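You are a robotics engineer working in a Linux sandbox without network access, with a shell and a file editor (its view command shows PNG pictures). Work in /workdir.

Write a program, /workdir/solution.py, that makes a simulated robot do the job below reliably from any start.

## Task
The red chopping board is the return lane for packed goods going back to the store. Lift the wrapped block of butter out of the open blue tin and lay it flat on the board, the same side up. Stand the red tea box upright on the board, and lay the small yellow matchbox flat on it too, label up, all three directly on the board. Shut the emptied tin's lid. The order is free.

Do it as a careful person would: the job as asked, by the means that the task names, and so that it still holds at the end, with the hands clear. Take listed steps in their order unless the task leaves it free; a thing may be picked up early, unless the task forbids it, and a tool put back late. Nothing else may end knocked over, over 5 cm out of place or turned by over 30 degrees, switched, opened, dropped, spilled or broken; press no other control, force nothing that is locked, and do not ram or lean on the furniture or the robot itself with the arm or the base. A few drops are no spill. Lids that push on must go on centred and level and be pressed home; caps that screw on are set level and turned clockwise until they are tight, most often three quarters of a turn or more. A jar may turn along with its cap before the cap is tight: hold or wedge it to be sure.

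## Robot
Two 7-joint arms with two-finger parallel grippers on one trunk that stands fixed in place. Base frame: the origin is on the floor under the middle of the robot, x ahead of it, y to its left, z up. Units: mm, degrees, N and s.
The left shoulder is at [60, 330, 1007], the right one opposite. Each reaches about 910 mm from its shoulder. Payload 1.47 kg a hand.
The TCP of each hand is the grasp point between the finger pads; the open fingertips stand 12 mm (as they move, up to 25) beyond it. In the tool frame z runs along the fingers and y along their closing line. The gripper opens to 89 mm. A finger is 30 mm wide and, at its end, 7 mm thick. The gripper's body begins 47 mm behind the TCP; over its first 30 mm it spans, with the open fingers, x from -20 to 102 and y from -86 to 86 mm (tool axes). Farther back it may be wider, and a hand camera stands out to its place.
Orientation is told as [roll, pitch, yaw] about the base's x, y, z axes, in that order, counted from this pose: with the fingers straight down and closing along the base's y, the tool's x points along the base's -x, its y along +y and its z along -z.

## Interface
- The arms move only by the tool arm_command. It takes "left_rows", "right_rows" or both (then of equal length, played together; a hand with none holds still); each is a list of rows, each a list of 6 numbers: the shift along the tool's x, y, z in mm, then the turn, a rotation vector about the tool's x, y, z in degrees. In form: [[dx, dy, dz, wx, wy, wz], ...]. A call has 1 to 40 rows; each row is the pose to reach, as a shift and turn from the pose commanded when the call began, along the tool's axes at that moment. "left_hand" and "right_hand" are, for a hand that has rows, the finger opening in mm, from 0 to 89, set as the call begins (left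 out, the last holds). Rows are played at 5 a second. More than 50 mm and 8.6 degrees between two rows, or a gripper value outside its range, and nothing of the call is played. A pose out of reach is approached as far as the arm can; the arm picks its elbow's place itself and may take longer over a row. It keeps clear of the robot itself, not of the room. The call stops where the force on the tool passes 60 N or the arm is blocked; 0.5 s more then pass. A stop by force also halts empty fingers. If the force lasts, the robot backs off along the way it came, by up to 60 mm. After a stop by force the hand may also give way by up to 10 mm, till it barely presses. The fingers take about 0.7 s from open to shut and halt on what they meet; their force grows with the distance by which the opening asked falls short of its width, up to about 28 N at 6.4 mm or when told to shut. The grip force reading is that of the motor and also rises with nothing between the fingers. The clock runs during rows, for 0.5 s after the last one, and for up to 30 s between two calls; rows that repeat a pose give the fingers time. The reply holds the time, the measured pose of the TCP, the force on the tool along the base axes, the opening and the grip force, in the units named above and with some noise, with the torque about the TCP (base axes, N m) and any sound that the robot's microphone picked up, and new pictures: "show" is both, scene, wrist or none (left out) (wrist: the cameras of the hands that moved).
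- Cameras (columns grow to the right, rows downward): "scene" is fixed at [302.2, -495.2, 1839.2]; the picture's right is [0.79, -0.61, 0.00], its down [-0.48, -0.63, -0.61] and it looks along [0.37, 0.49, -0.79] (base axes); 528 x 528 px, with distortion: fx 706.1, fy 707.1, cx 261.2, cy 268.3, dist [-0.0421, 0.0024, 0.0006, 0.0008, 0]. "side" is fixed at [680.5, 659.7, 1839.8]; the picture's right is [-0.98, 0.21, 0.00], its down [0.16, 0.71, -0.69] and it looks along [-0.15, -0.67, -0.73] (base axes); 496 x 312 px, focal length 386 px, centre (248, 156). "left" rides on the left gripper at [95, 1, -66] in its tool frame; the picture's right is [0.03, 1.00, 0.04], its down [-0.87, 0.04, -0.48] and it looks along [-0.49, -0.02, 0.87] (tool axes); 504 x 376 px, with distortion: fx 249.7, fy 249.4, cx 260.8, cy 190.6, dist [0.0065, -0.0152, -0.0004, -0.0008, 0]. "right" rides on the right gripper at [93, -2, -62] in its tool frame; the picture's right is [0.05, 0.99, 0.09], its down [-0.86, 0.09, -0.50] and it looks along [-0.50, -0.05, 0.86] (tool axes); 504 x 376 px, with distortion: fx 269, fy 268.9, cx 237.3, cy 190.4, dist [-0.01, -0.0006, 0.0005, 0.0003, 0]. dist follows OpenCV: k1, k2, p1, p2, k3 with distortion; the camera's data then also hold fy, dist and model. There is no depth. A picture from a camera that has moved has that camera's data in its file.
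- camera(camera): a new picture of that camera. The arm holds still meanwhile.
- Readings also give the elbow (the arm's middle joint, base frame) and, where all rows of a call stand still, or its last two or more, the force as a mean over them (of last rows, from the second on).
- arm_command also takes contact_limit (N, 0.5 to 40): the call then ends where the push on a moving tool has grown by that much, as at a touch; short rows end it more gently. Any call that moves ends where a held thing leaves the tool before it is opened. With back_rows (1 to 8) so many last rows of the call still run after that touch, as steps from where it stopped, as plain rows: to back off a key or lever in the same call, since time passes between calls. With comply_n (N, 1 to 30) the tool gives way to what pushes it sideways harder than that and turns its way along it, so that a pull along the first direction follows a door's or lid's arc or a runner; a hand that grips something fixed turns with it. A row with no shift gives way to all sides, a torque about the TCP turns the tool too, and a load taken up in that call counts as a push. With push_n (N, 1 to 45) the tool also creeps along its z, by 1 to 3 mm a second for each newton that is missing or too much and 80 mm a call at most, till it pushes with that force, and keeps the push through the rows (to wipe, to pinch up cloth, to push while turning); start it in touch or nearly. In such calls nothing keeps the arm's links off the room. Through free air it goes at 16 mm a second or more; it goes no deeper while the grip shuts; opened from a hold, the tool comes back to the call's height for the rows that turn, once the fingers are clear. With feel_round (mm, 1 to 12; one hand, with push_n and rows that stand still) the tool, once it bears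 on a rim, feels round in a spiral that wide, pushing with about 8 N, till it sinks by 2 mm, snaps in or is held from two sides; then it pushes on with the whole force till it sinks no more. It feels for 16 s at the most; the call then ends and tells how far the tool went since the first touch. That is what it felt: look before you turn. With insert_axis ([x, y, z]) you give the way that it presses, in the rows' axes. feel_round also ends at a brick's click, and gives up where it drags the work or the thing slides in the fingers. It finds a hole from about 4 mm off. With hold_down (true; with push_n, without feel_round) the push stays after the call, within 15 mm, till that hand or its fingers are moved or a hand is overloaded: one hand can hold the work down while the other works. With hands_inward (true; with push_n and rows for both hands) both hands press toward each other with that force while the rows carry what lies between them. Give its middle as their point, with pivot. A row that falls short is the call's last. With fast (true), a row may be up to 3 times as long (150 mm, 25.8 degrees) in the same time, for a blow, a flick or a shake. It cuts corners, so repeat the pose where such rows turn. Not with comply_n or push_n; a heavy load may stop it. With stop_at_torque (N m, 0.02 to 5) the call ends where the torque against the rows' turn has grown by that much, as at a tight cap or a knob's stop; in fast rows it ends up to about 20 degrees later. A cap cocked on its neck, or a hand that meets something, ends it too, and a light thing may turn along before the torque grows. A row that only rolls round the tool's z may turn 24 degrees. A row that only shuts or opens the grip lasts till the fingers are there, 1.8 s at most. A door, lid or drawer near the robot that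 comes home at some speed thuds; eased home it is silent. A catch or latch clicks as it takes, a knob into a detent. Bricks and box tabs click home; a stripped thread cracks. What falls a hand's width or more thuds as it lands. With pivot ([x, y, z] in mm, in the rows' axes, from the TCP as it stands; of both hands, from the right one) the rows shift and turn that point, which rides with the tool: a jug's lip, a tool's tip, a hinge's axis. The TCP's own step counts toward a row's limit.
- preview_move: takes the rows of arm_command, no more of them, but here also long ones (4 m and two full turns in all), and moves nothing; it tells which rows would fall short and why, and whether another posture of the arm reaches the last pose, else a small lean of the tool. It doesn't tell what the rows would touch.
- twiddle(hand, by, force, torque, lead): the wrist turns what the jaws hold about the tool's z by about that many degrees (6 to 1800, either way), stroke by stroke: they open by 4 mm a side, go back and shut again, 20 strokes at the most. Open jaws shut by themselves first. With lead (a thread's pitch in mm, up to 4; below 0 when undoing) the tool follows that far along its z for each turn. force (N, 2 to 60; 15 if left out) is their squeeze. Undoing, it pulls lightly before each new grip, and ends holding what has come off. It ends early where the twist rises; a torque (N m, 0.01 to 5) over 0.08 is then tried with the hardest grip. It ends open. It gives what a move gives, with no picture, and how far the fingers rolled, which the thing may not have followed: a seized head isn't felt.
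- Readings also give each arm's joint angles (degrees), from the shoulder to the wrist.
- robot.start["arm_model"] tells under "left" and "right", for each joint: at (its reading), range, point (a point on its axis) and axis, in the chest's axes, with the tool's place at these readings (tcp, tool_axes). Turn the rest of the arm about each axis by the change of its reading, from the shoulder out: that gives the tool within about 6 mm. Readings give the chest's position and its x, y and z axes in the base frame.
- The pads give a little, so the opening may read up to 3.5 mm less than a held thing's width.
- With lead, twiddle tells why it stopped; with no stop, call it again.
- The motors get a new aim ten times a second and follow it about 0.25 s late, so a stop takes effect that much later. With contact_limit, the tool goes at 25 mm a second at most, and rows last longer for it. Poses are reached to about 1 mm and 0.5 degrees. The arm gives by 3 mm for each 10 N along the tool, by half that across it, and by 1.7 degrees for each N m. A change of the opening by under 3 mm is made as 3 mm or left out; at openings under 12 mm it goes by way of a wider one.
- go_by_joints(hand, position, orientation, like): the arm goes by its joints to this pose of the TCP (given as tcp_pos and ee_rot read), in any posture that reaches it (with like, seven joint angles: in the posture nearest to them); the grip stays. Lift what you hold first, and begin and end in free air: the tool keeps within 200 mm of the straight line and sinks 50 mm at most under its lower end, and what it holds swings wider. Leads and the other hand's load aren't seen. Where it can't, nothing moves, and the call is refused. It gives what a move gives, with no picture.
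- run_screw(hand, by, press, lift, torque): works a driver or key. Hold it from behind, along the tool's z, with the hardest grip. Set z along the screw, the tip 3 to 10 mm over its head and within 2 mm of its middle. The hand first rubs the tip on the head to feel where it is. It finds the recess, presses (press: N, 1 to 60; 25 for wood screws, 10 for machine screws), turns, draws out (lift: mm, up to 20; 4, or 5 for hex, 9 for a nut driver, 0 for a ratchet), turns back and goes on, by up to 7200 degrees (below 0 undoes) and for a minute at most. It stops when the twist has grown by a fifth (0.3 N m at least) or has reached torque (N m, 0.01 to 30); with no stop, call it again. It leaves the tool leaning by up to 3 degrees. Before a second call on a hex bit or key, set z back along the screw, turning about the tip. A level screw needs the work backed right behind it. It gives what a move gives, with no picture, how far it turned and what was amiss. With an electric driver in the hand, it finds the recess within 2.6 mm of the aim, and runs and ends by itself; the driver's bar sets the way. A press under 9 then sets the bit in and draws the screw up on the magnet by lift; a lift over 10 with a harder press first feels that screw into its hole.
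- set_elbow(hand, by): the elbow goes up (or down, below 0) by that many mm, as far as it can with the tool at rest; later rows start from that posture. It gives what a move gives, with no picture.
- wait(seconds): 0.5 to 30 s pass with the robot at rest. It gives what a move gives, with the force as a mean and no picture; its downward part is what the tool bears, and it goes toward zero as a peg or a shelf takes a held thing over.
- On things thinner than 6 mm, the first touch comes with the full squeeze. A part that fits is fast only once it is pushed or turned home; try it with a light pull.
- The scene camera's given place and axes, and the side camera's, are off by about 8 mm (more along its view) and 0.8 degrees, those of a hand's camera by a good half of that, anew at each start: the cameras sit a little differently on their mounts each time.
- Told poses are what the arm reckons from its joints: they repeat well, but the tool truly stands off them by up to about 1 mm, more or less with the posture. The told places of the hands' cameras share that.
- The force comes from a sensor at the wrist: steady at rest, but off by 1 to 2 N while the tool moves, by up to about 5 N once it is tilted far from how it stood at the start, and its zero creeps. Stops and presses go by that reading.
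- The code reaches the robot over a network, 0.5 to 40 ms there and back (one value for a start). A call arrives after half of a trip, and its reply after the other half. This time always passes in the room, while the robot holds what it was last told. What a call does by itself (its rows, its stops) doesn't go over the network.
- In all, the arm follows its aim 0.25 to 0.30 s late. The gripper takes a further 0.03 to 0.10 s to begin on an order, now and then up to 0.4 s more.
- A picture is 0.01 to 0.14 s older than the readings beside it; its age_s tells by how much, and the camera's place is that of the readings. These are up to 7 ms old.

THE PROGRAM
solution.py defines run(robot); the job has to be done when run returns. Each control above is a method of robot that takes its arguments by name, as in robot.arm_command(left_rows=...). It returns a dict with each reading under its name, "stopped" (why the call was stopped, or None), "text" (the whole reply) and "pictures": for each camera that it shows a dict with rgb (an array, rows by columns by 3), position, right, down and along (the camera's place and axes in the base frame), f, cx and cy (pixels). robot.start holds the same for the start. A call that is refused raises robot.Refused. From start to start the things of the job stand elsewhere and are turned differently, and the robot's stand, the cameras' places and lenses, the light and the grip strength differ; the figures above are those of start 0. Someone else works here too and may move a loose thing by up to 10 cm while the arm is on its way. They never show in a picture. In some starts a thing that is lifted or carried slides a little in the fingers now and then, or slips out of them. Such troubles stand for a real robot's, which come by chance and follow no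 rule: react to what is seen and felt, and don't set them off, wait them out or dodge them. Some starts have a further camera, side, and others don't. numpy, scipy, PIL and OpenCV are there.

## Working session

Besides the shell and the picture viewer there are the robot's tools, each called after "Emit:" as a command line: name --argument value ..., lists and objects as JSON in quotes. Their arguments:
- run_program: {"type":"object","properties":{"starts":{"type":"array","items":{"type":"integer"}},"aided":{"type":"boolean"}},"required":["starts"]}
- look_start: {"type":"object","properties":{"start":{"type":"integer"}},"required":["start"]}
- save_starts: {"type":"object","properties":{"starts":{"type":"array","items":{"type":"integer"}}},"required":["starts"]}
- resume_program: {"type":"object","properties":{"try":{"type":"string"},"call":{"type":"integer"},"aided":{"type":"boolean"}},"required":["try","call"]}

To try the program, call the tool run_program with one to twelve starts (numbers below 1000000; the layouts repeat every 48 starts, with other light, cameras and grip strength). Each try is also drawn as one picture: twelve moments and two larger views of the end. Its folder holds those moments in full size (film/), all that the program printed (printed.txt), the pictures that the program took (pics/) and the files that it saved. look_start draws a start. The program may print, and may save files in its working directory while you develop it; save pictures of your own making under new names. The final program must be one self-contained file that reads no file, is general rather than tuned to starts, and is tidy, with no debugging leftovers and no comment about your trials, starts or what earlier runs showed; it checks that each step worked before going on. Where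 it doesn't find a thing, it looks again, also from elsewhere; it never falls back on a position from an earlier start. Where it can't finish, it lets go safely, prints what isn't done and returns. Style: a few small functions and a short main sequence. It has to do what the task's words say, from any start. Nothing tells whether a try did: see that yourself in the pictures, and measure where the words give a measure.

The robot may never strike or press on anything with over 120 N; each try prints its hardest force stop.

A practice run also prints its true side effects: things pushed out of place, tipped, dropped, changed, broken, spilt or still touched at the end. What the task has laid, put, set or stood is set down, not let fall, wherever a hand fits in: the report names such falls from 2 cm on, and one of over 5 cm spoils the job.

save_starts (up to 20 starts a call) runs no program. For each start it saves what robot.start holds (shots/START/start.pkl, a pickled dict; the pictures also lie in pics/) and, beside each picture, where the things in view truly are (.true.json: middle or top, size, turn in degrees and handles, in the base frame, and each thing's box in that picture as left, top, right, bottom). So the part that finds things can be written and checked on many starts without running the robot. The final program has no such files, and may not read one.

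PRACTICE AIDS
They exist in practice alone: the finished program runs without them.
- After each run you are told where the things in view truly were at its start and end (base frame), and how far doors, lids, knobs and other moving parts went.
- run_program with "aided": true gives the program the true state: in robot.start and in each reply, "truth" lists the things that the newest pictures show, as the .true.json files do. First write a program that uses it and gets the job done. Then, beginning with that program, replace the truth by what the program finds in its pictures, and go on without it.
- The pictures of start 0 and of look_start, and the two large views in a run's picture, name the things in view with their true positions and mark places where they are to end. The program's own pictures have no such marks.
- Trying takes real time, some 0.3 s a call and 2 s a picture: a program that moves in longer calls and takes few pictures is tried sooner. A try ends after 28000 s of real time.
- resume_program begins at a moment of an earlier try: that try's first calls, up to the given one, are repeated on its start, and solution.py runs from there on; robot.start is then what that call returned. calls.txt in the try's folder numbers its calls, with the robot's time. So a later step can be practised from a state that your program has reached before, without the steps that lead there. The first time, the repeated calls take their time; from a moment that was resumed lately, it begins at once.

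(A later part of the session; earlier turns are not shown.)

```bash
cd /workdir && wc -l src/*.py && cat src/a_geo.py src/b_see.py
```

```text
  209 src/a_geo.py
  173 src/b_see.py
   75 src/b_world.py
  169 src/c_arm.py
  124 src/d_carry.py
  123 src/e_tin.py
  215 src/f_butter.py
   74 src/g_main.py
 1162 total
"""Lays the butter, the tea box and the matchbox on the chopping board and shuts the tin.

Things are boxes of known size, found by fitting their outlines to pictures. A pose of a hand is
[x, y, z, roll, pitch, heading]: the heading points to the side that carries the camera, and with a
positive pitch the fingers point that way too. Units are mm, degrees and N.
"""
from contextlib import suppress
from dataclasses import dataclass, replace
from functools import lru_cache, partial
from itertools import islice, product

import cv2
import numpy as np
from scipy.spatial.transform import Rotation

SIZES = {"board": (240, 360, 12), "tin": (130, 150, 100), "lid": (134, 152, 4),
         "tea box": (140, 70, 120), "matchbox": (55, 38, 16), "butter": (100, 55, 36), "cup": (86, 86, 95)}
GOODS = {"tea box": 120, "matchbox": -5, "butter": -95}  # their places along the board, away from the tin
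WALL, FLOOR = 3, 4  # thickness of the tin's walls and of its bottom
SHELF = 420  # free height under the shelf
OPEN = 89
LIFT = 45  # how high things are carried
UP = np.array([0, 0, 1.0])
CORNERS = np.array(list(product((-0.5, 0.5), repeat=3)))
EDGES = np.array([(i, i + bit) for bit in (4, 2, 1) for i in range(8) if not i & bit])
rng = np.random.default_rng(0)


class Trouble(Exception):
    """A step did not go as planned."""


# ---------------------------------------------------------------- geometry

def wrap(angle, period=360):
    return (angle + period / 2) % period - period / 2


def direction(angle):
    angle = np.radians(angle)
    return np.stack([np.cos(angle), np.sin(angle), 0 * angle], -1)


def bearing(vector):
    return np.degrees(np.arctan2(vector[..., 1], vector[..., 0]))


def rotation(roll, pitch, yaw):
    angles = np.stack(np.broadcast_arrays(roll, pitch, yaw), -1).astype(float)
    turn = Rotation.from_euler("xyz", angles.reshape(-1, 3), degrees=True)
    return turn.as_matrix().reshape(angles.shape + (3,))


def tool_axes(pose):
    return rotation(-pose[..., 3], -pose[..., 4], pose[..., 5]) * [1, -1, -1]


def make_pose(position, roll, pitch, heading):
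    return np.stack(np.broadcast_arrays(*np.moveaxis(position, -1, 0), roll, pitch, heading), -1)


def shifted(pose, shift):
    return pose + np.concatenate([shift, 0 * shift], -1)


def backed(pose, distance):
    """The pose drawn back along the fingers."""
    return shifted(pose, -distance * tool_axes(pose)[..., 2])


def from_above(poses, height):
    """Ways that come straight down to the poses."""
    return np.stack([shifted(poses, UP * height), poses], -2)


def grid(*values):
    return np.array(list(product(*values)), float).T


def trace(points, spacing):
    """Points along a polyline, at most that far apart."""
    points = np.array(points, float)
    return np.concatenate([np.linspace(a, b, int(np.linalg.norm(b - a) / spacing) + 2)
                           for a, b in zip(points, points[1:])])


@dataclass
class Box:
    """A box, or an array of boxes. Pitch raises its -x end. The tin is hollow and the cup is round."""
    centre: np.ndarray
    yaw: float
    size: tuple
    pitch: float = 0
    name: str = ""

    @property
    def axes(self):
        return rotation(0, self.pitch, self.yaw)

    @property
    def top(self):
        return self.centre[..., 2] + self.size[2] / 2

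    def point(self, x, y, z=0):
        local = np.stack(np.broadcast_arrays(x, y, z), -1)
        return self.centre + (self.axes @ local[..., None])[..., 0]

    def local(self, points):
        return (points - self.centre) @ self.axes

    def pick(self, index):
        return replace(self, centre=self.centre[index], yaw=self.yaw[index])

    def corners(self):
        return self.centre[..., None, :] + (CORNERS * self.size) @ self.axes.swapaxes(-1, -2)

    def offset(self, other):
        """The greatest distance between corresponding corners."""
        return np.linalg.norm(self.corners() - other.corners(), axis=-1).max()

    def edge_points(self, count=7):
        ends = self.corners()[..., EDGES, :]
        points = np.linspace(ends[..., 0, :], ends[..., 1, :], count, axis=-2)
        return points.reshape(points.shape[:-3] + (-1, 3))

    def distance(self, points):
        x, y, z = np.moveaxis(np.abs(self.local(points)) - np.divide(self.size, 2), -1, 0)
        side = np.maximum(x, y)
        if self.name == "cup":
            side = np.hypot(x + self.size[0] / 2, y + self.size[1] / 2) - self.size[0] / 2
        if self.name == "tin":
            side = np.maximum(side, 0.7 * (x + y) + 4)  # the corners are rounded
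            side = np.abs(side + WALL / 2) - WALL / 2
        return np.maximum(side, z)


def lid_point(tin, angle, radius, above):
    """A point at that radius from the hinge and that far above the outside of the lid."""
    hinge = Box(tin.point(tin.size[0] / 2, 0, tin.size[2] / 2 + 2), tin.yaw, (0, 0, 0), angle)
    return hinge.point(-radius, 0, above + 2)


def lid_box(tin, angle):
    return Box(lid_point(tin, angle, tin.size[0] / 2, -2), tin.yaw, SIZES["lid"], angle)


def linkage(opening):
    """Angle of the finger links, and how far the fingertips stand beyond the TCP."""
    swing = np.arcsin((opening / 2 - 9) / 55)
    return swing, 55 * np.cos(swing) - 30


@lru_cache(None)
def hand_shape(opening):
    """Points on the edges of the fingers, palm, camera and wrist, in tool axes."""
    swing, tip = linkage(opening)
    y = opening / 2
    knuckle = (7, 35 + 54 * np.sin(swing + 0.41), 54 * np.cos(swing + 0.41) - 91)
    both_sides = [
        trace([(15, 13, -76), (15.5, y, tip - 45), (15.5, y, tip), (0, y, tip), (0, y + 7, tip),
               (15.5, y + 7, tip), (15.5, y + 7, tip - 8), (15.5, y + 13.3, tip - 8), (0, y + 13.3, tip - 8)], 5),
        trace([(15.5, y + 13.3, tip - 8), (15.5, y + 13.3, tip - 40), (13, y + 33, tip - 58), knuckle, (7, 45, -97)], 5),
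        trace([(20, 0, -47), (20, 50, -47), (0, 50, -47)], 6),
        trace([(20, 50, -47), (28, 50, -100)], 6),
        trace([(45, 0, -150), (45, 0, -290), (32, 32, -290), (32, 32, -150), (0, 45, -150),
               (0, 45, -290)], 50)]
    one_side = [trace([(35, 14, -100), (66, 16, -72), (90, 16, -59), (108, 16, -85), (35, 14, -125)], 9),
                trace([(-33, 15, -78), (-57, 15, -78), (-57, 15, -115)], 15)]
    half = np.concatenate(both_sides + [part * [-1, 1, 1] for part in both_sides] + one_side)
    return np.unique(np.concatenate([half, half * [1, -1, 1]]), axis=0)


def clearance(poses, shape, obstacles):
    """For each pose, the least distance from a shape in tool axes to the obstacles."""
    points = poses[..., None, :3] + shape @ tool_axes(poses).swapaxes(-1, -2)
    return np.min([box.distance(points).min(-1) for box in obstacles], axis=0)


def is_clear(ways, shape, obstacles, margin):
    """For each way (an array of poses), whether the shape keeps that margin at all its poses."""
    clear = np.ones(len(ways), bool)
    for points in (shape[::11], shape):
        left = np.flatnonzero(clear)
        for first in range(0, len(left), 50):
            batch = left[first:first + 50]
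            clear[batch] = clearance(ways[batch], points, obstacles).min(1) > margin
    return clear


def tips_at(point, roll, pitch, heading, opening):
    """The pose that puts the point midway between the fingertips there."""
    return backed(make_pose(point, roll, pitch, heading), linkage(opening)[1])


def carried(poses, box, goals):
    """The poses that stand to the goals as the given ones stand to the box."""
    position = goals.point(*np.moveaxis(box.local(poses[..., :3]), -1, 0))
    return make_pose(position, poses[..., 3], poses[..., 4], poses[..., 5] + goals.yaw - box.yaw)


def room(boxes, obstacles):
    points = boxes.edge_points()
    return np.min([box.distance(points).min(-1) for box in obstacles], axis=0)


def inset(boxes, frame):
    """How far the boxes lie within the sides of the frame."""
    return (np.divide(frame.size, 2) - abs(frame.local(boxes.corners())))[..., :2].min((-1, -2))



# ---------------------------------------------------------------- seeing
# A colour is (lightness, red against green, green against blue), all three as logarithms.

COLOURS = {"board": ((3.9, 0.45, -0.3), (6, 1.3, 0.3)), "tea box": ((4.3, 0.45, -0.25), (6, 1.4, 0.6)),
           "tin": ((0, -0.8, -0.6), (6, -0.05, -0.05)), "matchbox": ((4.1, -0.15, 0.45), (6, 0.4, 1.6)),
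           "butter": ((4.1, -0.2, 0.12), (6, 0.5, 0.65)), "finger": ((0, -0.2, -0.15), (4.9, 0.2, 0.2))}
OUTLINES = {"tea box": (132, 65, 120), "butter": (98, 54, 36), "matchbox": (55, 38, 1)}  # what shows of them
SURE = {"board": 0.45, "tin": 0.5, "tea box": 0.55, "matchbox": 0.75, "butter": 0.65}  # least scores
BLURS = (10, 5, 2.5, 1)


class View:
    """A picture without its distortion. Given the arm, it corrects the camera's place and hides the fingers."""

    def __init__(self, picture, arm=None):
        self.focus, self.position, self.exact = picture["f"], np.array(picture["position"], float), bool(arm)
        lens = np.array([[self.focus, 0, picture["cx"]], [0, picture.get("fy", self.focus), picture["cy"]], UP])
        self.matrix = lens @ [picture["right"], picture["down"], picture["along"]]
        rgb = cv2.undistort(np.float32(picture["rgb"]) + 8, lens, np.array(picture.get("dist", [0.0] * 5)))
        hidden = np.uint8(rgb.min(-1) < 7)
        if arm:
            pose, shape = arm.pose, hand_shape(arm.opening)
            self.position += tool_axes(pose) @ arm.camera_shift
            for side in (1, -1):
                finger = shape[(side * shape[:, 1] > 0) & (shape[:, 2] > -70) & (abs(shape[:, 0]) < 16)]
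                pixels = self.project(pose[:3] + finger @ tool_axes(pose).T)
                cv2.fillConvexPoly(hidden, cv2.convexHull(np.int32(np.c_[pixels.real, pixels.imag])), 1)
        self.layers = {}
        for blur in BLURS:
            red, green, blue = cv2.split(np.log(cv2.GaussianBlur(rgb, (0, 0), blur).clip(8)))
            self.layers[blur] = cv2.merge([np.maximum(red, blue), red - green, green - blue])
            self.layers[blur][cv2.dilate(hidden, np.ones((7, 7))) > 0] = np.nan

    def project(self, points):
        """Pixels as complex numbers."""
        u, v, depth = np.moveaxis((points - self.position) @ self.matrix.T, -1, 0)
        return (u + 1j * v) / np.maximum(depth, 1)

    def colour(self, pixels, blur):
        pixels = pixels.astype(np.complex64)
        return cv2.remap(self.layers[blur], pixels.real, pixels.imag, cv2.INTER_LINEAR, borderValue=[np.nan] * 3)

    def spots(self, name, height):
        """The points at that height that show the thing's colour."""
        v, u = np.nonzero(likeness(self.layers[2.5], name) > 0.7)
        rays = np.c_[u, v, np.ones(len(u))] @ np.linalg.inv(self.matrix).T
        return self.position + rays * (height - self.position[2]) / np.minimum(rays[:, 2:], -1e-6)

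    def support(self, boxes, name, blur, edges=True, unseen=0.7):
        """From 0 to 1, how well the outlines of the boxes follow borders with the thing's colour inside."""
        eye = ((self.position - boxes.centre)[:, None] @ boxes.axes) * CORNERS[EDGES].sum(1)
        outline = edges & ((eye > np.divide(boxes.size, 2)).sum(-1) == 1)
        pixels = self.project(boxes.edge_points(5 + int(14 / blur))).reshape(*outline.shape, -1)[outline]
        owner, pieces = np.nonzero(outline)[0], np.diff(pixels) + 1e-6
        middles, normals = pixels[:, 1:] - pieces / 2, 1j * pieces / abs(pieces)
        normals *= (blur + 1) * np.sign(((middles - self.project(boxes.centre)[owner, None]) / normals).real)
        inside = self.colour(middles - normals, blur)
        change = (inside - self.colour(middles + normals, blur)) / [0.3, 0.2, 0.2]
        if name not in ("tin", "finger"):
            change[..., 0] = change[..., 0].clip(0)  # the other things are lighter than what they lie on
        contrast = (change ** 2).sum(-1)
        weight = np.minimum(abs(pieces), 30) * np.where(np.isnan(contrast), unseen, 1)
        total, border, colour = (np.bincount(owner, np.nansum(weight * value, 1), len(eye)) for value in
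                                 (1, contrast / (contrast + 1), np.nan_to_num(likeness(inside, name) / 0.75, nan=1)))
        return border / (total + 1e-6) * np.minimum(colour / (total + 1e-6), 1) ** 2


def likeness(colours, name):
    low, high = np.float32(COLOURS[name])
    light, red, green = np.moveaxis(np.maximum(low - colours, colours - high), -1, 0)
    return np.clip(1 - np.maximum(light / 0.5, np.maximum(red, green) / 0.2), 0, 1)


def climb(score, seeds, step, blurs):
    """Improves the seeds by ever smaller random steps in ever sharper pictures. Returns the best and its score."""
    for blur in blurs:
        for shrink in (1, 0.7, 0.5, 0.3):
            noise = rng.normal(size=(len(seeds), 500 // len(seeds), len(step)))
            noise[:, 0] = 0
            trials = seeds[:, None] + noise * step * blur * shrink
            scores = score(trials.reshape(-1, len(step)), blur).reshape(len(seeds), -1)
            seeds = trials[np.arange(len(seeds)), scores.argmax(1)]
        seeds = seeds[np.argsort(-scores.max(1))[:int(2 * blur)]]
    return seeds[0], scores.max()


def camera_shift(shots):
    """How far a hand camera sits from its told place, from views of the open fingers and the hand's poses."""
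    def score(shifts, blur):
        return sum(view.support(Box(pose[:3] + ([0, y, -8] - shifts) @ tool_axes(pose).T, pose[5], (30, 7, 40), -pose[4]),
                                "finger", blur) for view, pose in shots for y in (-48, 48))

    return climb(score, rng.normal(0, 4, (30, 3)), np.full(3, 0.5), BLURS[1:])[0]


def resting(world, name, places):
    """Boxes at the places (x, y, yaw), on the counter or on what lies there."""
    centre = np.insert(places[..., :2], 2, world.counter + SIZES[name][2] / 2, -1)
    if name in GOODS:
        for under, height in ((world.things["board"], SIZES["board"][2]), (world.things["tin"], FLOOR)):
            centre[..., 2] += height * (2 * abs(under.local(centre)) < under.size)[..., :2].all(-1)
    return Box(centre, places[..., 2], SIZES[name], name=name)


def match(world, view, name, places, blur):
    """Scores for places (x, y, yaw, angle of the lid) of a thing, a little higher where it was seen last."""
    boxes = resting(world, name, places)
    if name == "tin":
        angle = places[:, 3].clip(0, world.lid_limit)
        lid = view.support(lid_box(boxes, angle), name, blur, CORNERS[EDGES[:, 0], 0] < 0, 0.01)
        boxes.centre[angle < 5, 2] += 5
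        score = 0.6 * view.support(boxes, name, blur) + np.where(angle < 45, 0.25, 0.4) * lid
    else:
        size = OUTLINES.get(name, boxes.size)
        score = view.support(Box(boxes.point(0, 0, (boxes.size[2] - size[2]) / 2), boxes.yaw, size), name, blur)
    if name in world.things:
        known = world.things[name]
        change = np.c_[(boxes.centre - known.centre)[:, :2], wrap(boxes.yaw - known.yaw, 180)] / [25, 25, 15]
        score += 0.3 / (1 + (change ** 2).sum(1))
    return score


def likely_spots(world, view, name):
    """Points with the thing's colour that lie in the work area and do not belong to the tin or the tea box."""
    spots = view.spots(name, world.counter + SIZES[name][2])
    spots = spots[(spots[:, 0] > 0) & (np.hypot(spots[:, 0], abs(spots[:, 1]) - 330) < 950)]
    if "board" in world.things:
        spots = spots[(abs(world.things["board"].local(spots) + [130, 0, 0]) < [300, 550, 200]).all(1)]
    if name in ("matchbox", "butter"):
        for other in ("tin", "tea box"):
            spots = spots[world.things[other].distance(np.linspace(spots, view.position, 50)[:20]).min(0) > 5]
    return spots


def fit(world, view, name):
    """The place where the thing fits best into a view, and its score."""
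    spots, size, score = likely_spots(world, view, name), SIZES[name], partial(match, world, view, name)
    if len(spots) == 0:
        return np.zeros(4), 0
    pixel = np.median(np.linalg.norm(spots - view.position, axis=1)) / view.focus
    blurs = [blur for blur in BLURS if blur <= max(size[1] / pixel / 10, 2.5)]
    seeds = np.c_[rng.choice(spots, 5000)[:, :2], rng.uniform((-90, -30), (90, 105), (5000, 2))]
    seeds[:, 2] += bearing(seeds)
    if name in world.things:
        seeds[:300, :3] = rng.normal([*world.things[name].centre[:2], world.things[name].yaw], [6, 6, 3], (300, 3))
    seeds = seeds[np.argsort(-score(seeds, blurs[0]))[:800]]
    distinct = np.unique(np.round(seeds / [size[1] / 3, size[1] / 3, 30, 90]), axis=0, return_index=True)[1]
    return climb(score, seeds[np.sort(distinct)[:30]], pixel * np.array([0.8, 0.8, 100 / max(size), 1.5]), blurs)


def consensus(world, views, name):
    """The place on which the views agree most, taken from an exact view if there is one, and its score."""
    places, scores = map(np.array, zip(*(fit(world, view, name) for view in views)))
    votes = (scores - 0.3).clip(0) * [1 if view.exact else 0.4 for view in views]
    best = np.argmax(votes + (np.linalg.norm(places[:, None, :2] - places[:, :2], axis=2) < 55) @ votes)
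    return places[best], scores[best]


def find_cup(world, views):
    """The cup that stands among the things, found by its bright rim, or None."""
    points = world.things["board"].point(*np.mgrid[-400:100:2, -550:550:2], SIZES["cup"][2] - 6)
    ring, votes = cv2.circle(np.zeros((41, 41), np.float32), (20, 20), 17, 1), 0
    for view in views:
        colour = view.colour(view.project(points), 1)
        pale = np.nan_to_num(colour[..., 0] - abs(colour[..., 1:]).sum(-1), nan=6)
        ridges = cv2.morphologyEx(pale, cv2.MORPH_TOPHAT, np.ones((9, 9))).clip(0, 0.8)
        rings = (cv2.filter2D(ridges, -1, ring / ring.sum()) - cv2.blur(ridges, (17, 17)) - 0.2).clip(0)
        votes += rings if view.exact else 0.5 * cv2.dilate(rings, np.ones((25, 25)))
    rim = points.reshape(-1, 3)[votes.argmax()]
    world.cupvotes=votes.max()
    return resting(world, "cup", np.r_[rim[:2], 0]) if votes.max() > 0.15 else None
```

```bash
cd /workdir && cat src/c_arm.py src/b_world.py
```

```text
# ---------------------------------------------------------------- arms

def steps(way, speed=35):
    """One pose for each row along the waypoints. Going down is slow, to keep any knock soft."""
    poses = []
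    for a, b in zip(way, way[1:]):
        count = max(np.linalg.norm((b - a)[:3]) / speed, (a[2] - b[2]) / 9, abs(b - a)[3:].sum() / 7)
        poses.extend(np.linspace(a, b, int(count) + 2)[1:])
    return np.array(poses)


class Arm:
    def __init__(self, world, name):
        self.world, self.robot, self.name = world, world.robot, name
        self.side = 1 if name == "left" else -1
        self.shoulder = np.array([60, 330 * self.side, 1007])
        self.opening = OPEN
        self.load = None  # points on the held thing, in tool axes
        self.finger_views, self.camera_shift = [], np.zeros(3)

    def read(self, key):
        return np.array(self.world.readings[f"{self.name}_{key}"])

    @property
    def pose(self):
        """The measured pose, its heading counted the way the last joint is wound."""
        pose = np.r_[self.read("tcp_pos"), self.read("ee_rot") + [0, 0, 180]]
        wound = bearing(self.wrist(pose)) + self.side * self.read("joint angles")[6]
        pose[5] = wound + wrap(pose[5] - wound)
        return pose

    def wrist(self, poses):
        return backed(poses, 247)[..., :3] - self.shoulder

    def unwound(self, ways):
        """The same ways with headings that begin within the range of the last joint."""
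        first = ways[..., :1, :]
        twist = first[..., 5] - bearing(self.wrist(first))
        return ways + (wrap(twist) - twist)[..., None] * np.eye(6)[5]

    def slack(self, poses):
        """How far (mm or degrees) the poses lie within the arm's limits."""
        wrist = self.wrist(poses)
        along = (wrist * tool_axes(poses)[..., 2]).sum(-1)
        across = np.sqrt((wrist ** 2).sum(-1) - along ** 2) - 76
        return np.min([642 - np.hypot(along, across), np.hypot(wrist[..., 0], wrist[..., 1]) - 150,
                       wrist[..., 0] - 30, 178 - abs(poses[..., 5] - bearing(wrist))], axis=0)

    def clear_ways(self, ways, opening, obstacles, margin, cost=0):
        """Yields cost, index and poses of the ways that are in reach and clear, the cheapest first."""
        ways = self.unwound(ways)
        slack = self.slack(ways).min(1)
        cost = cost - np.minimum(slack, 30)
        order = np.flatnonzero(slack > 0)[np.argsort(cost[slack > 0])]
        for batch in np.array_split(order, len(order) // 100 + 1):
            for index in batch[is_clear(ways[batch], hand_shape(opening), obstacles, margin)]:
                if is_clear(steps(ways[index], 10)[None], hand_shape(opening), obstacles, margin):
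                    yield cost[index], index, ways[index]

    def best_way(self, *arguments):
        for found in self.clear_ways(*arguments):
            return found
        raise Trouble(f"the {self.name} hand has no room or reach")

    def command(self, poses, **options):
        here = self.pose
        axes = tool_axes(here)
        turns = Rotation.from_matrix(axes.T @ tool_axes(poses)).as_rotvec(degrees=True)
        options[f"{self.name}_rows"] = np.c_[(poses[:, :3] - here[:3]) @ axes, turns].tolist()
        self.world.readings = self.robot.arm_command(**options)
        return self.world.readings["stopped"]

    def move(self, *way, speed=35):
        """Goes through the waypoints, and raises Trouble if the hand does not get there."""
        poses = steps([self.pose, *way], speed)
        for first in range(0, len(poses), 24):
            part = poses[first:first + 24]
            stopped = self.command(part)
            miss = self.pose - part[-1]
            if stopped or np.linalg.norm(miss[:3]) > 10 or abs(wrap(miss[3:])).max() > 5:
                raise Trouble(stopped or f"the {self.name} hand did not reach its pose")

    def feel(self, goal, limit=3):
        """Goes straight to the goal but stops at a touch. Returns the distance that was left."""
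        for _ in range(6):
            here = self.pose
            poses = steps([here, goal], 5)
            stopped = self.command(poses[:40], contact_limit=limit)
            if np.linalg.norm((self.pose - here)[:3]) < 1.5 if stopped else len(poses) <= 40:
                break
        return np.linalg.norm((self.pose - goal)[:3])

    def grip(self, opening):
        if opening != self.opening:
            self.opening = opening
            self.command(np.array([self.pose] * 5), **{f"{self.name}_hand": opening})
        return self.read("grip_width")

    def rise(self, height):
        self.move(shifted(self.pose, UP * height), speed=15)

    def retreat(self, length):
        """Goes straight up or back along the fingers, whichever leaves more room."""
        ways = np.linspace(self.pose, [shifted(self.pose, UP * length), backed(self.pose, length)], 8, axis=1)
        space = clearance(ways, hand_shape(self.opening), self.world.obstacles()).clip(max=10)
        self.move(ways[space.sum(1).argmax(), -1], speed=15)

    def travel(self, goal, obstacles, opening=None):
        """Goes to the goal by the shortest of many ways that is in reach and clear of the obstacles."""
        start, goal = ends = np.r_[[self.pose], self.unwound(goal[None])]
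        shape = hand_shape(self.opening)
        shape = shape if self.load is None else np.r_[shape, self.load]
        obstacles = obstacles + [arm.body() for arm in self.world.arms if arm is not self]
        margins = np.minimum((20, 8), clearance(ends, shape, obstacles).min() - 1)
        slack = min(0, self.slack(ends).min() - 1)
        detour = rng.uniform(0, 0.5, (600, 2, 1)) * (ends[::-1] - ends)
        detour[..., :3] += rng.uniform([-220, -180, 0], [60, 180, 260], (600, 2, 3))
        detour[::2, :, 2] = 0
        vias = ends + np.linspace(0, 1, 600)[:, None, None] * detour
        floor = self.world.counter + 190 * (self.load is None and np.linalg.norm((goal - start)[:2]) > 120)
        vias[::3, :, 2] = np.maximum(vias[::3, :, 2], floor)
        ways = np.array([[start, *pair, goal] for pair in vias])
        lengths = np.linalg.norm(np.diff(ways[..., :3], axis=1) * [1, 1, 4], axis=2).sum(1)
        for margin, way in product(margins, ways[np.lexsort((lengths, vias[..., 2].min(1) < floor))]):
            poses = steps(way, 15)
            if self.slack(poses).min() > slack and is_clear(poses[None], shape, obstacles, margin):
                self.move(*way[1:], speed=35 if self.load is None else 20)
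                return self.grip(self.opening if opening is None else opening)
        raise Trouble(f"no clear way for the {self.name} hand")

    def park(self):
        goal = np.array([430, 350 * self.side, 1240, 0, 45, -15 * self.side])
        if np.linalg.norm(self.pose - goal) > 10:
            self.travel(goal, self.world.obstacles(), OPEN)

    def take_over(self):
        """Sends the other hand out of the way."""
        for arm in self.world.arms:
            if arm is not self:
                arm.park()

    def body(self):
        """A box round the hand, for the other arm to keep clear of."""
        pose = self.pose
        return Box(pose[:3] + tool_axes(pose) @ [25, 0, -135], pose[5], (170, 180, 330), -pose[4])

    def look(self):
        picture = self.world.picture(self.name)
        if self.opening == OPEN and len(self.finger_views) < 5:
            self.finger_views.append((View(picture), self.pose))
            self.camera_shift = camera_shift(self.finger_views)
        return View(picture, self)

    def spot(self, name):
        """Finds a thing with the hand's camera. Returns how far it is from where it was expected."""
        return self.world.locate(name, [self.look()])


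def best_arm(world, ways, obstacles, margin, cost):
    """The arm that has the cheapest clear way with open fingers, and that way. The other arm makes room."""
    options = [(price, arm, way) for arm in world.arms
               for price, _, way in islice(arm.clear_ways(ways, OPEN, obstacles, margin, cost), 1)]
    if not options:
        raise Trouble("no hand has room or reach")
    _, arm, way = min(options, key=lambda option: option[0] + np.linalg.norm(option[1].wrist(option[2][0])) / 20)
    arm.take_over()
    return arm, way


# ---------------------------------------------------------------- what is known of the room

class World:
    def __init__(self, robot):
        self.robot, self.readings = robot, robot.start
        self.arms = [Arm(self, "left"), Arm(self, "right")]
        self.counter = 900  # the usual height of a kitchen counter, until it has been touched
        self.things = {"counter": Box((self.counter - 500) * UP, 0, (4000, 4000, 1000))}
        self.tin_home = None  # where the tin stood before it was touched
        self.lid_limit = 105  # how far the lid may be open
        self.set_down = set()  # the goods that a hand has set down where they are
        self.views = []

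    def obstacles(self, *without):
        return [box for name, box in self.things.items() if name not in without]

    def picture(self, camera):
        return self.robot.camera(camera=camera)["pictures"][camera]

    def locate(self, name, views):
        """Finds a thing in the views. Returns how far it is from where it was expected."""
        place, score = consensus(self, views, name)
        if score < SURE[name]:
            raise Trouble(f"the {name} is not to be seen")
        box = resting(self, name, place)
        expected = self.things.get(name, box)
        self.things[name] = replace(box, yaw=expected.yaw + wrap(box.yaw - expected.yaw, 180))
        if name == "tin":
            self.things["lid"] = lid_box(box, place[3].clip(0, self.lid_limit))
        return self.things[name].offset(expected)

    def look_over(self, place):
        """Adds a view of a place (x, y, yaw) and its surroundings, from a little elsewhere each time."""
        back, turn = rng.uniform((0, -35), (380, 35), (150, 2)).T
        heading = turn + (self.things["board"].yaw if "board" in self.things else place[2])
        position = np.r_[place[:2], self.counter + 370] - back[:, None] * direction(heading)
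        ways = from_above(make_pose(position, 0, 15 + back / 10, heading), 1)
        arm, way = best_arm(self, ways, self.obstacles(), 40, abs(back - 330) / 5 + abs(turn) / 3)
        arm.travel(way[0], self.obstacles(), OPEN)
        self.views.append(arm.look())

    def search(self, name):
        """Looks where the views so far suggest a thing, and then elsewhere until it is found."""
        place, _ = consensus(self, self.views, name)
        for angle in rng.permutation(range(-60, 61, 20)):
            with suppress(Trouble):
                self.look_over(place)
                return self.locate(name, self.views)
            place = np.r_[600 * direction(angle)[:2], angle]
        raise Trouble(f"the {name} is nowhere to be seen")

    def survey(self):
        self.views = [View(self.picture(camera)) for camera in self.robot.start["pictures"]]
        for name in ("tin", "board", "tea box", "matchbox"):
            self.search(name)
        self.locate_all()

    def locate_all(self):
        for name in ("tin", "board", "tea box", "matchbox"):
            self.locate(name, self.views)
        tin, board = self.things["tin"], self.things["board"]
        try:
            self.locate("butter", self.views)
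        except Trouble:  # the walls of the tin may hide it; it is looked for there before it is taken
            if self.things["lid"].pitch < 45:
                raise
            self.things["butter"] = resting(self, "butter", np.r_[tin.centre[:2], tin.yaw])
        if cup := find_cup(self, self.views):
            self.things["cup"] = cup
        foot = np.r_[(self.tin_home or tin).centre[:2], self.counter]  # the shelf begins about over the tin
        yaw = board.yaw + np.clip(wrap(bearing(board.point(-50, 0) - foot) - 90 - board.yaw, 180), -12, 12)
        self.things.setdefault("shelf", Box(foot + 300 * direction(yaw) + (SHELF + 300) * UP, yaw, (600, 2000, 600)))
        self.things["counter"].centre[2] = self.counter - 500
```

```bash
cd /workdir && cat src/d_carry.py src/e_tin.py
```

```text
# ---------------------------------------------------------------- carrying

def span(box, heading):
    """The width of a box between the fingers of a hand with that heading."""
    return box.size[int(abs(wrap(heading - box.yaw, 180)) < 45)]


def loose(box, heading):
    """An opening that passes round the box."""
    return min(span(box, heading) + 22, OPEN)


def free_spots(world, name, halt_cost):
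    """Places for a thing and their costs: on the board, or before it as a halt on the way there."""
    board, size = world.things["board"], SIZES[name]
    x, y, turn = grid(range(-190, 21, 15), range(-150, 151, 15), range(0, 360, 15))
    spots = Box(board.point(x, y, (size[2] - board.size[2]) / 2), board.yaw + turn, size)
    margin = inset(spots, board)
    on_board = margin > 18
    beside = board.local(spots.corners())[..., 0].max(1) < -board.size[0] / 2 - 15
    spots.centre[on_board, 2] += board.size[2]
    space = room(spots, world.obstacles(name, "counter", "board"))
    astray = abs(y + GOODS[name] * np.sign(board.local(world.things["tin"].centre)[1]))
    cost = np.where(on_board, astray + 0.2 * abs(x + 40) + np.maximum(30 - margin, 0), halt_cost + 0.1 * astray)
    usable = (on_board | beside) & (space > 25)
    return spots.pick(usable), (cost - 0.5 * np.minimum(space, 90))[usable]


def set_down_way(world, arm, name, hold, spots, costs):
    """Cost, place and way for setting down the thing, when it is held at that pose."""
    poses = carried(hold, world.things[name], spots)
    aslant = abs(np.sin(np.radians(poses[:, 5] - bearing(spots.centre - arm.shoulder))))
    ways = np.stack([shifted(poses, UP * (LIFT - 12)), poses, backed(poses, 75)], 1)
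    opening, obstacles = loose(world.things[name], hold[5]), world.obstacles(name, "counter", "board")
    cost, index, way = arm.best_way(ways, opening, obstacles, 11, costs + 15 * aslant)
    return cost, spots.pick(index), way


def choose_grasp(world, name, halt_cost):
    """The arm and the way to take a thing that lead to the best place for it."""
    box, spots, options = world.things[name], free_spots(world, name, halt_cost), []
    pitch, obstacles = np.array([0, 15, 30, 45]), world.obstacles(name, "counter", "board")
    half, (cos, sin, _) = box.size[2] / 2, direction(pitch).T
    height = np.maximum(half - 42 * cos + 15.5 * sin, (3 if name == "matchbox" else 14) + 15.5 * sin - half)
    for arm, heading in product(world.arms, box.yaw + np.arange(0, 360, 90 if name == "matchbox" else 180)):
        tips = box.point(0, 0, height) + 10 * sin[:, None] * direction(heading)
        holds = tips_at(tips, 0, pitch, heading, span(box, heading))
        ways = np.stack([backed(holds, 72 + half / 2), holds, shifted(holds, UP * LIFT)], 1)
        costs = abs(pitch - 20) / 2 + 3 * span(box, heading) - 8 * clearance(holds, hand_shape(OPEN), obstacles).clip(max=12)
        for cost, _, way in arm.clear_ways(ways, loose(box, heading), obstacles, 6, costs):
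            with suppress(Trouble):
                options.append((cost + set_down_way(world, arm, name, way[1], *spots)[0], arm, way))
    if not options:
        raise Trouble(f"no hand has room or reach to carry the {name}")
    return min(options, key=lambda option: option[0])[1:]


def close_on(world, arm, name):
    """Closes the fingers on a thing, which lines it up with them."""
    box, pose = world.things[name], arm.pose
    width = span(box, pose[5])
    for opening in range(width - 3, width - 9, -1):  # just enough to hold it without crushing it
        arm.grip(opening + 4)
        squeeze = width - arm.grip(opening)
        if arm.read("gripper_force") > 4.5:
            break
    axes = tool_axes(pose)
    centre = box.centre - axes[:, 1] * ((box.centre - pose[:3]) @ axes[:, 1])
    world.things[name] = Box(centre, box.yaw + wrap(pose[5] - box.yaw, 90), box.size)
    world.set_down.discard(name)
    arm.load = (world.things[name].edge_points() - pose[:3]) @ axes
    if squeeze < -4 or arm.read("gripper_force") < 1:
        raise Trouble(f"the fingers did not close on the {name}")
    return pose


def pick_up(world, name, halt_cost):
    """Takes a thing from the counter or the board. Returns the arm and the pose of its hold."""
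    for _ in range(4):
        arm, way = choose_grasp(world, name, halt_cost)
        box = world.things[name]
        arm.take_over()
        arm.travel(way[0], world.obstacles(), OPEN)
        if arm.spot(name) < 25:
            way = carried(way, box, world.things[name])
            arm.move(way[0])
            arm.grip(loose(world.things[name], way[0, 5]))
            if arm.feel(way[1]) < 4 and arm.spot(name) < 15:
                hold = close_on(world, arm, name)
                arm.rise(LIFT)
                return arm, hold
            arm.move(way[0], speed=15)
            arm.spot(name)
    raise Trouble(f"the fingers did not get round the {name}")


def put_down(world, arm, name, hold, halt_cost):
    """Sets the held thing down until it touches, lets go and looks where it stands."""
    _, spot, way = set_down_way(world, arm, name, hold, *free_spots(world, name, halt_cost))
    arm.travel(way[0], world.obstacles(name))
    if arm.feel(shifted(way[1], -20 * UP)) < 2:
        raise Trouble(f"the {name} did not touch down")
    arm.load = None
    arm.grip(loose(spot, way[1, 5]))
    world.things[name] = spot
    world.set_down.add(name)
    arm.move(backed(arm.pose, 75), speed=15)
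    arm.grip(OPEN)
    arm.spot(name)


def on_board(world, name):
    return name in world.set_down and inset(world.things[name], world.things["board"]) > 5


def bring_to_board(world, name):
    for halt_cost in (70, 500, 500):
        if not on_board(world, name):
            arm, hold = lift_butter(world) if name == "butter" and butter_in_tin(world) else pick_up(world, name, halt_cost)
            put_down(world, arm, name, hold, halt_cost)
    if not on_board(world, name):
        raise Trouble(f"the {name} did not get onto the board")


# ---------------------------------------------------------------- the tin

def tin_arm(world):
    arm = min(world.arms, key=lambda arm: np.linalg.norm(world.things["tin"].centre - arm.shoulder))
    arm.take_over()
    return arm


def inspect_tin(world, arm):
    """Looks straight down at the tin, and updates it, its lid and what lies in it."""
    for _ in range(3):
        tin = world.things["tin"]
        back = np.arange(0, 100, 10)
        poses = make_pose(tin.point(-55 - back, 0, 140), 0, 34 + back / 4, tin.yaw)
        arm.travel(arm.best_way(from_above(poses, 1), OPEN, world.obstacles(), 15, back)[2][1], world.obstacles(), OPEN)
        views, full = [arm.look()], butter_in_tin(world)
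        if world.locate("tin", views) < 25:
            if full:
                world.locate("butter", views)
            return world.things["tin"]
    raise Trouble("the tin does not stay in its place")


def note_tin_at(world, goal):
    """Notes that the tin has been moved, with its lid and what lies in it."""
    tin = world.things["tin"]
    for name in ["lid", "tin"] + ["butter"] * butter_in_tin(world):
        box = world.things[name]
        world.things[name] = replace(box, centre=goal.point(*tin.local(box.centre)), yaw=box.yaw + goal.yaw - tin.yaw)


def work_place(world, arm):
    """The tin's own place, or one before it, that is clear of the shelf and in reach of an upright hand."""
    home, turn = world.tin_home, np.array([0, -15, 15, -30, 30])
    length = max(np.linalg.norm((home.centre - arm.shoulder)[:2]) - 605,
                 75 - world.things["shelf"].distance(home.centre + 600 * UP))
    places = replace(home, centre=home.centre - length * direction(home.yaw + turn), yaw=home.yaw + 0 * turn)
    space = room(places, world.obstacles("counter", "tin", "lid", "butter"))
    return home if length < 20 else places.pick(np.argmin(abs(turn) / 3 - 5 * np.minimum(space, 15)))


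def drag_tin(world, arm, goal):
    """Pinches a side wall and slides the tin to the goal."""
    tin = world.things["tin"]
    if room(goal, world.obstacles("counter", "tin", "lid", "butter")) < 0:
        raise Trouble("there is no room before the tin")
    side, x, pitch = grid((-1, 1), (-25, -10, 5), (25, 35, 45))
    pinch = make_pose(tin.point(x, side * (tin.size[1] - WALL) / 2, tin.size[2] / 2 - 3), 0, pitch, tin.yaw)
    there = clearance(carried(pinch, tin, goal), hand_shape(30), world.obstacles("tin", "lid", "butter"))
    cost = abs(x + 10) / 5 - np.minimum(there, 15)
    way = arm.best_way(from_above(pinch, 55), 30, world.obstacles(), 4, cost)[2]
    arm.travel(way[0], world.obstacles(), 30)
    if arm.feel(way[1]) > 4:
        raise Trouble("the hand did not get over the tin's wall")
    arm.grip(0)
    arm.move(carried(arm.pose, tin, goal), speed=8)
    note_tin_at(world, goal)
    arm.grip(30)
    arm.rise(55)


def sweep_lid(world, arm, angles, radii, heights):
    """Leads the outer fingertip of a hand that leans over the tin along the lid's arc."""
    tin = world.things["tin"]
    tips = np.array([lid_point(tin, *place) for place in zip(angles, radii, heights)])
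    ways = []
    for side in (1, -1):
        poses = tips_at(tips + 35 * side * direction(tin.yaw + 90), 35 * side, 0, tin.yaw + 90 * side, 60)
        poses = shifted(poses, -30 * side * tool_axes(poses)[..., 1])
        ways.append([backed(poses[0], 50), *poses])
    way = arm.best_way(np.array(ways), 60, world.obstacles("tin", "lid", "butter"), 10)[2]
    arm.travel(way[0], world.obstacles(), 60)
    if arm.feel(way[1]) > 5:
        raise Trouble("the hand met the edge of the lid")
    arm.move(*way[2:], speed=8)
    world.things["lid"] = lid_box(tin, angles[-1])


def open_lid(world, arm):
    sweep_lid(world, arm, (world.things["lid"].pitch, 101), (105, 105), (-25, -10))
    arm.move(backed(arm.pose, 50))


def shut_lid(world):
    """Swings the lid down and presses it, harder each time, until its catch holds it."""
    arm = tin_arm(world)
    for force in (10, 25, 40):
        tin = inspect_tin(world, arm)
        if world.things["lid"].pitch > 60 and tin.offset(place := work_place(world, arm)) > 25:
            drag_tin(world, arm, place)
            inspect_tin(world, arm)
        angles = np.linspace(world.things["lid"].pitch, 0, 8)
        sweep_lid(world, arm, angles, 110 + 0.08 * angles, 10 + 0.2 * angles)
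        arm.feel(shifted(arm.pose, -35 * UP), limit=force)
        arm.rise(60)
        inspect_tin(world, arm)
        if world.things["lid"].pitch < 2:
            world.lid_limit = 0
            return
    raise Trouble("the lid does not stay shut")


def push_tin_back(world):
    """Pushes the tin back to where it stood, with both fingers on its front."""
    arm = tin_arm(world)
    for _ in range(3):
        tin, home = inspect_tin(world, arm), world.tin_home
        if home is None or np.linalg.norm(tin.centre - home.centre) < 25:
            return
        pitch = np.array([35, 25, 15])
        touch = tips_at(tin.point(-tin.size[0] / 2 - 13, 0, -10), 0, pitch, tin.yaw, OPEN)
        before = shifted(touch, -15 * direction(tin.yaw))
        ways = np.stack([shifted(before, 90 * UP), before, touch, carried(touch, tin, home)], 1)
        way = arm.best_way(ways, OPEN, world.obstacles("tin", "lid", "butter"), 5, -pitch)[2]
        arm.travel(way[0], world.obstacles())
        if arm.feel(way[1]) > 5:
            raise Trouble("the hand met something before the tin")
        arm.move(*way[2:], speed=6)
        note_tin_at(world, home)
        arm.move(backed(arm.pose, 60))
    raise Trouble("the tin did not go back to its place")
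```

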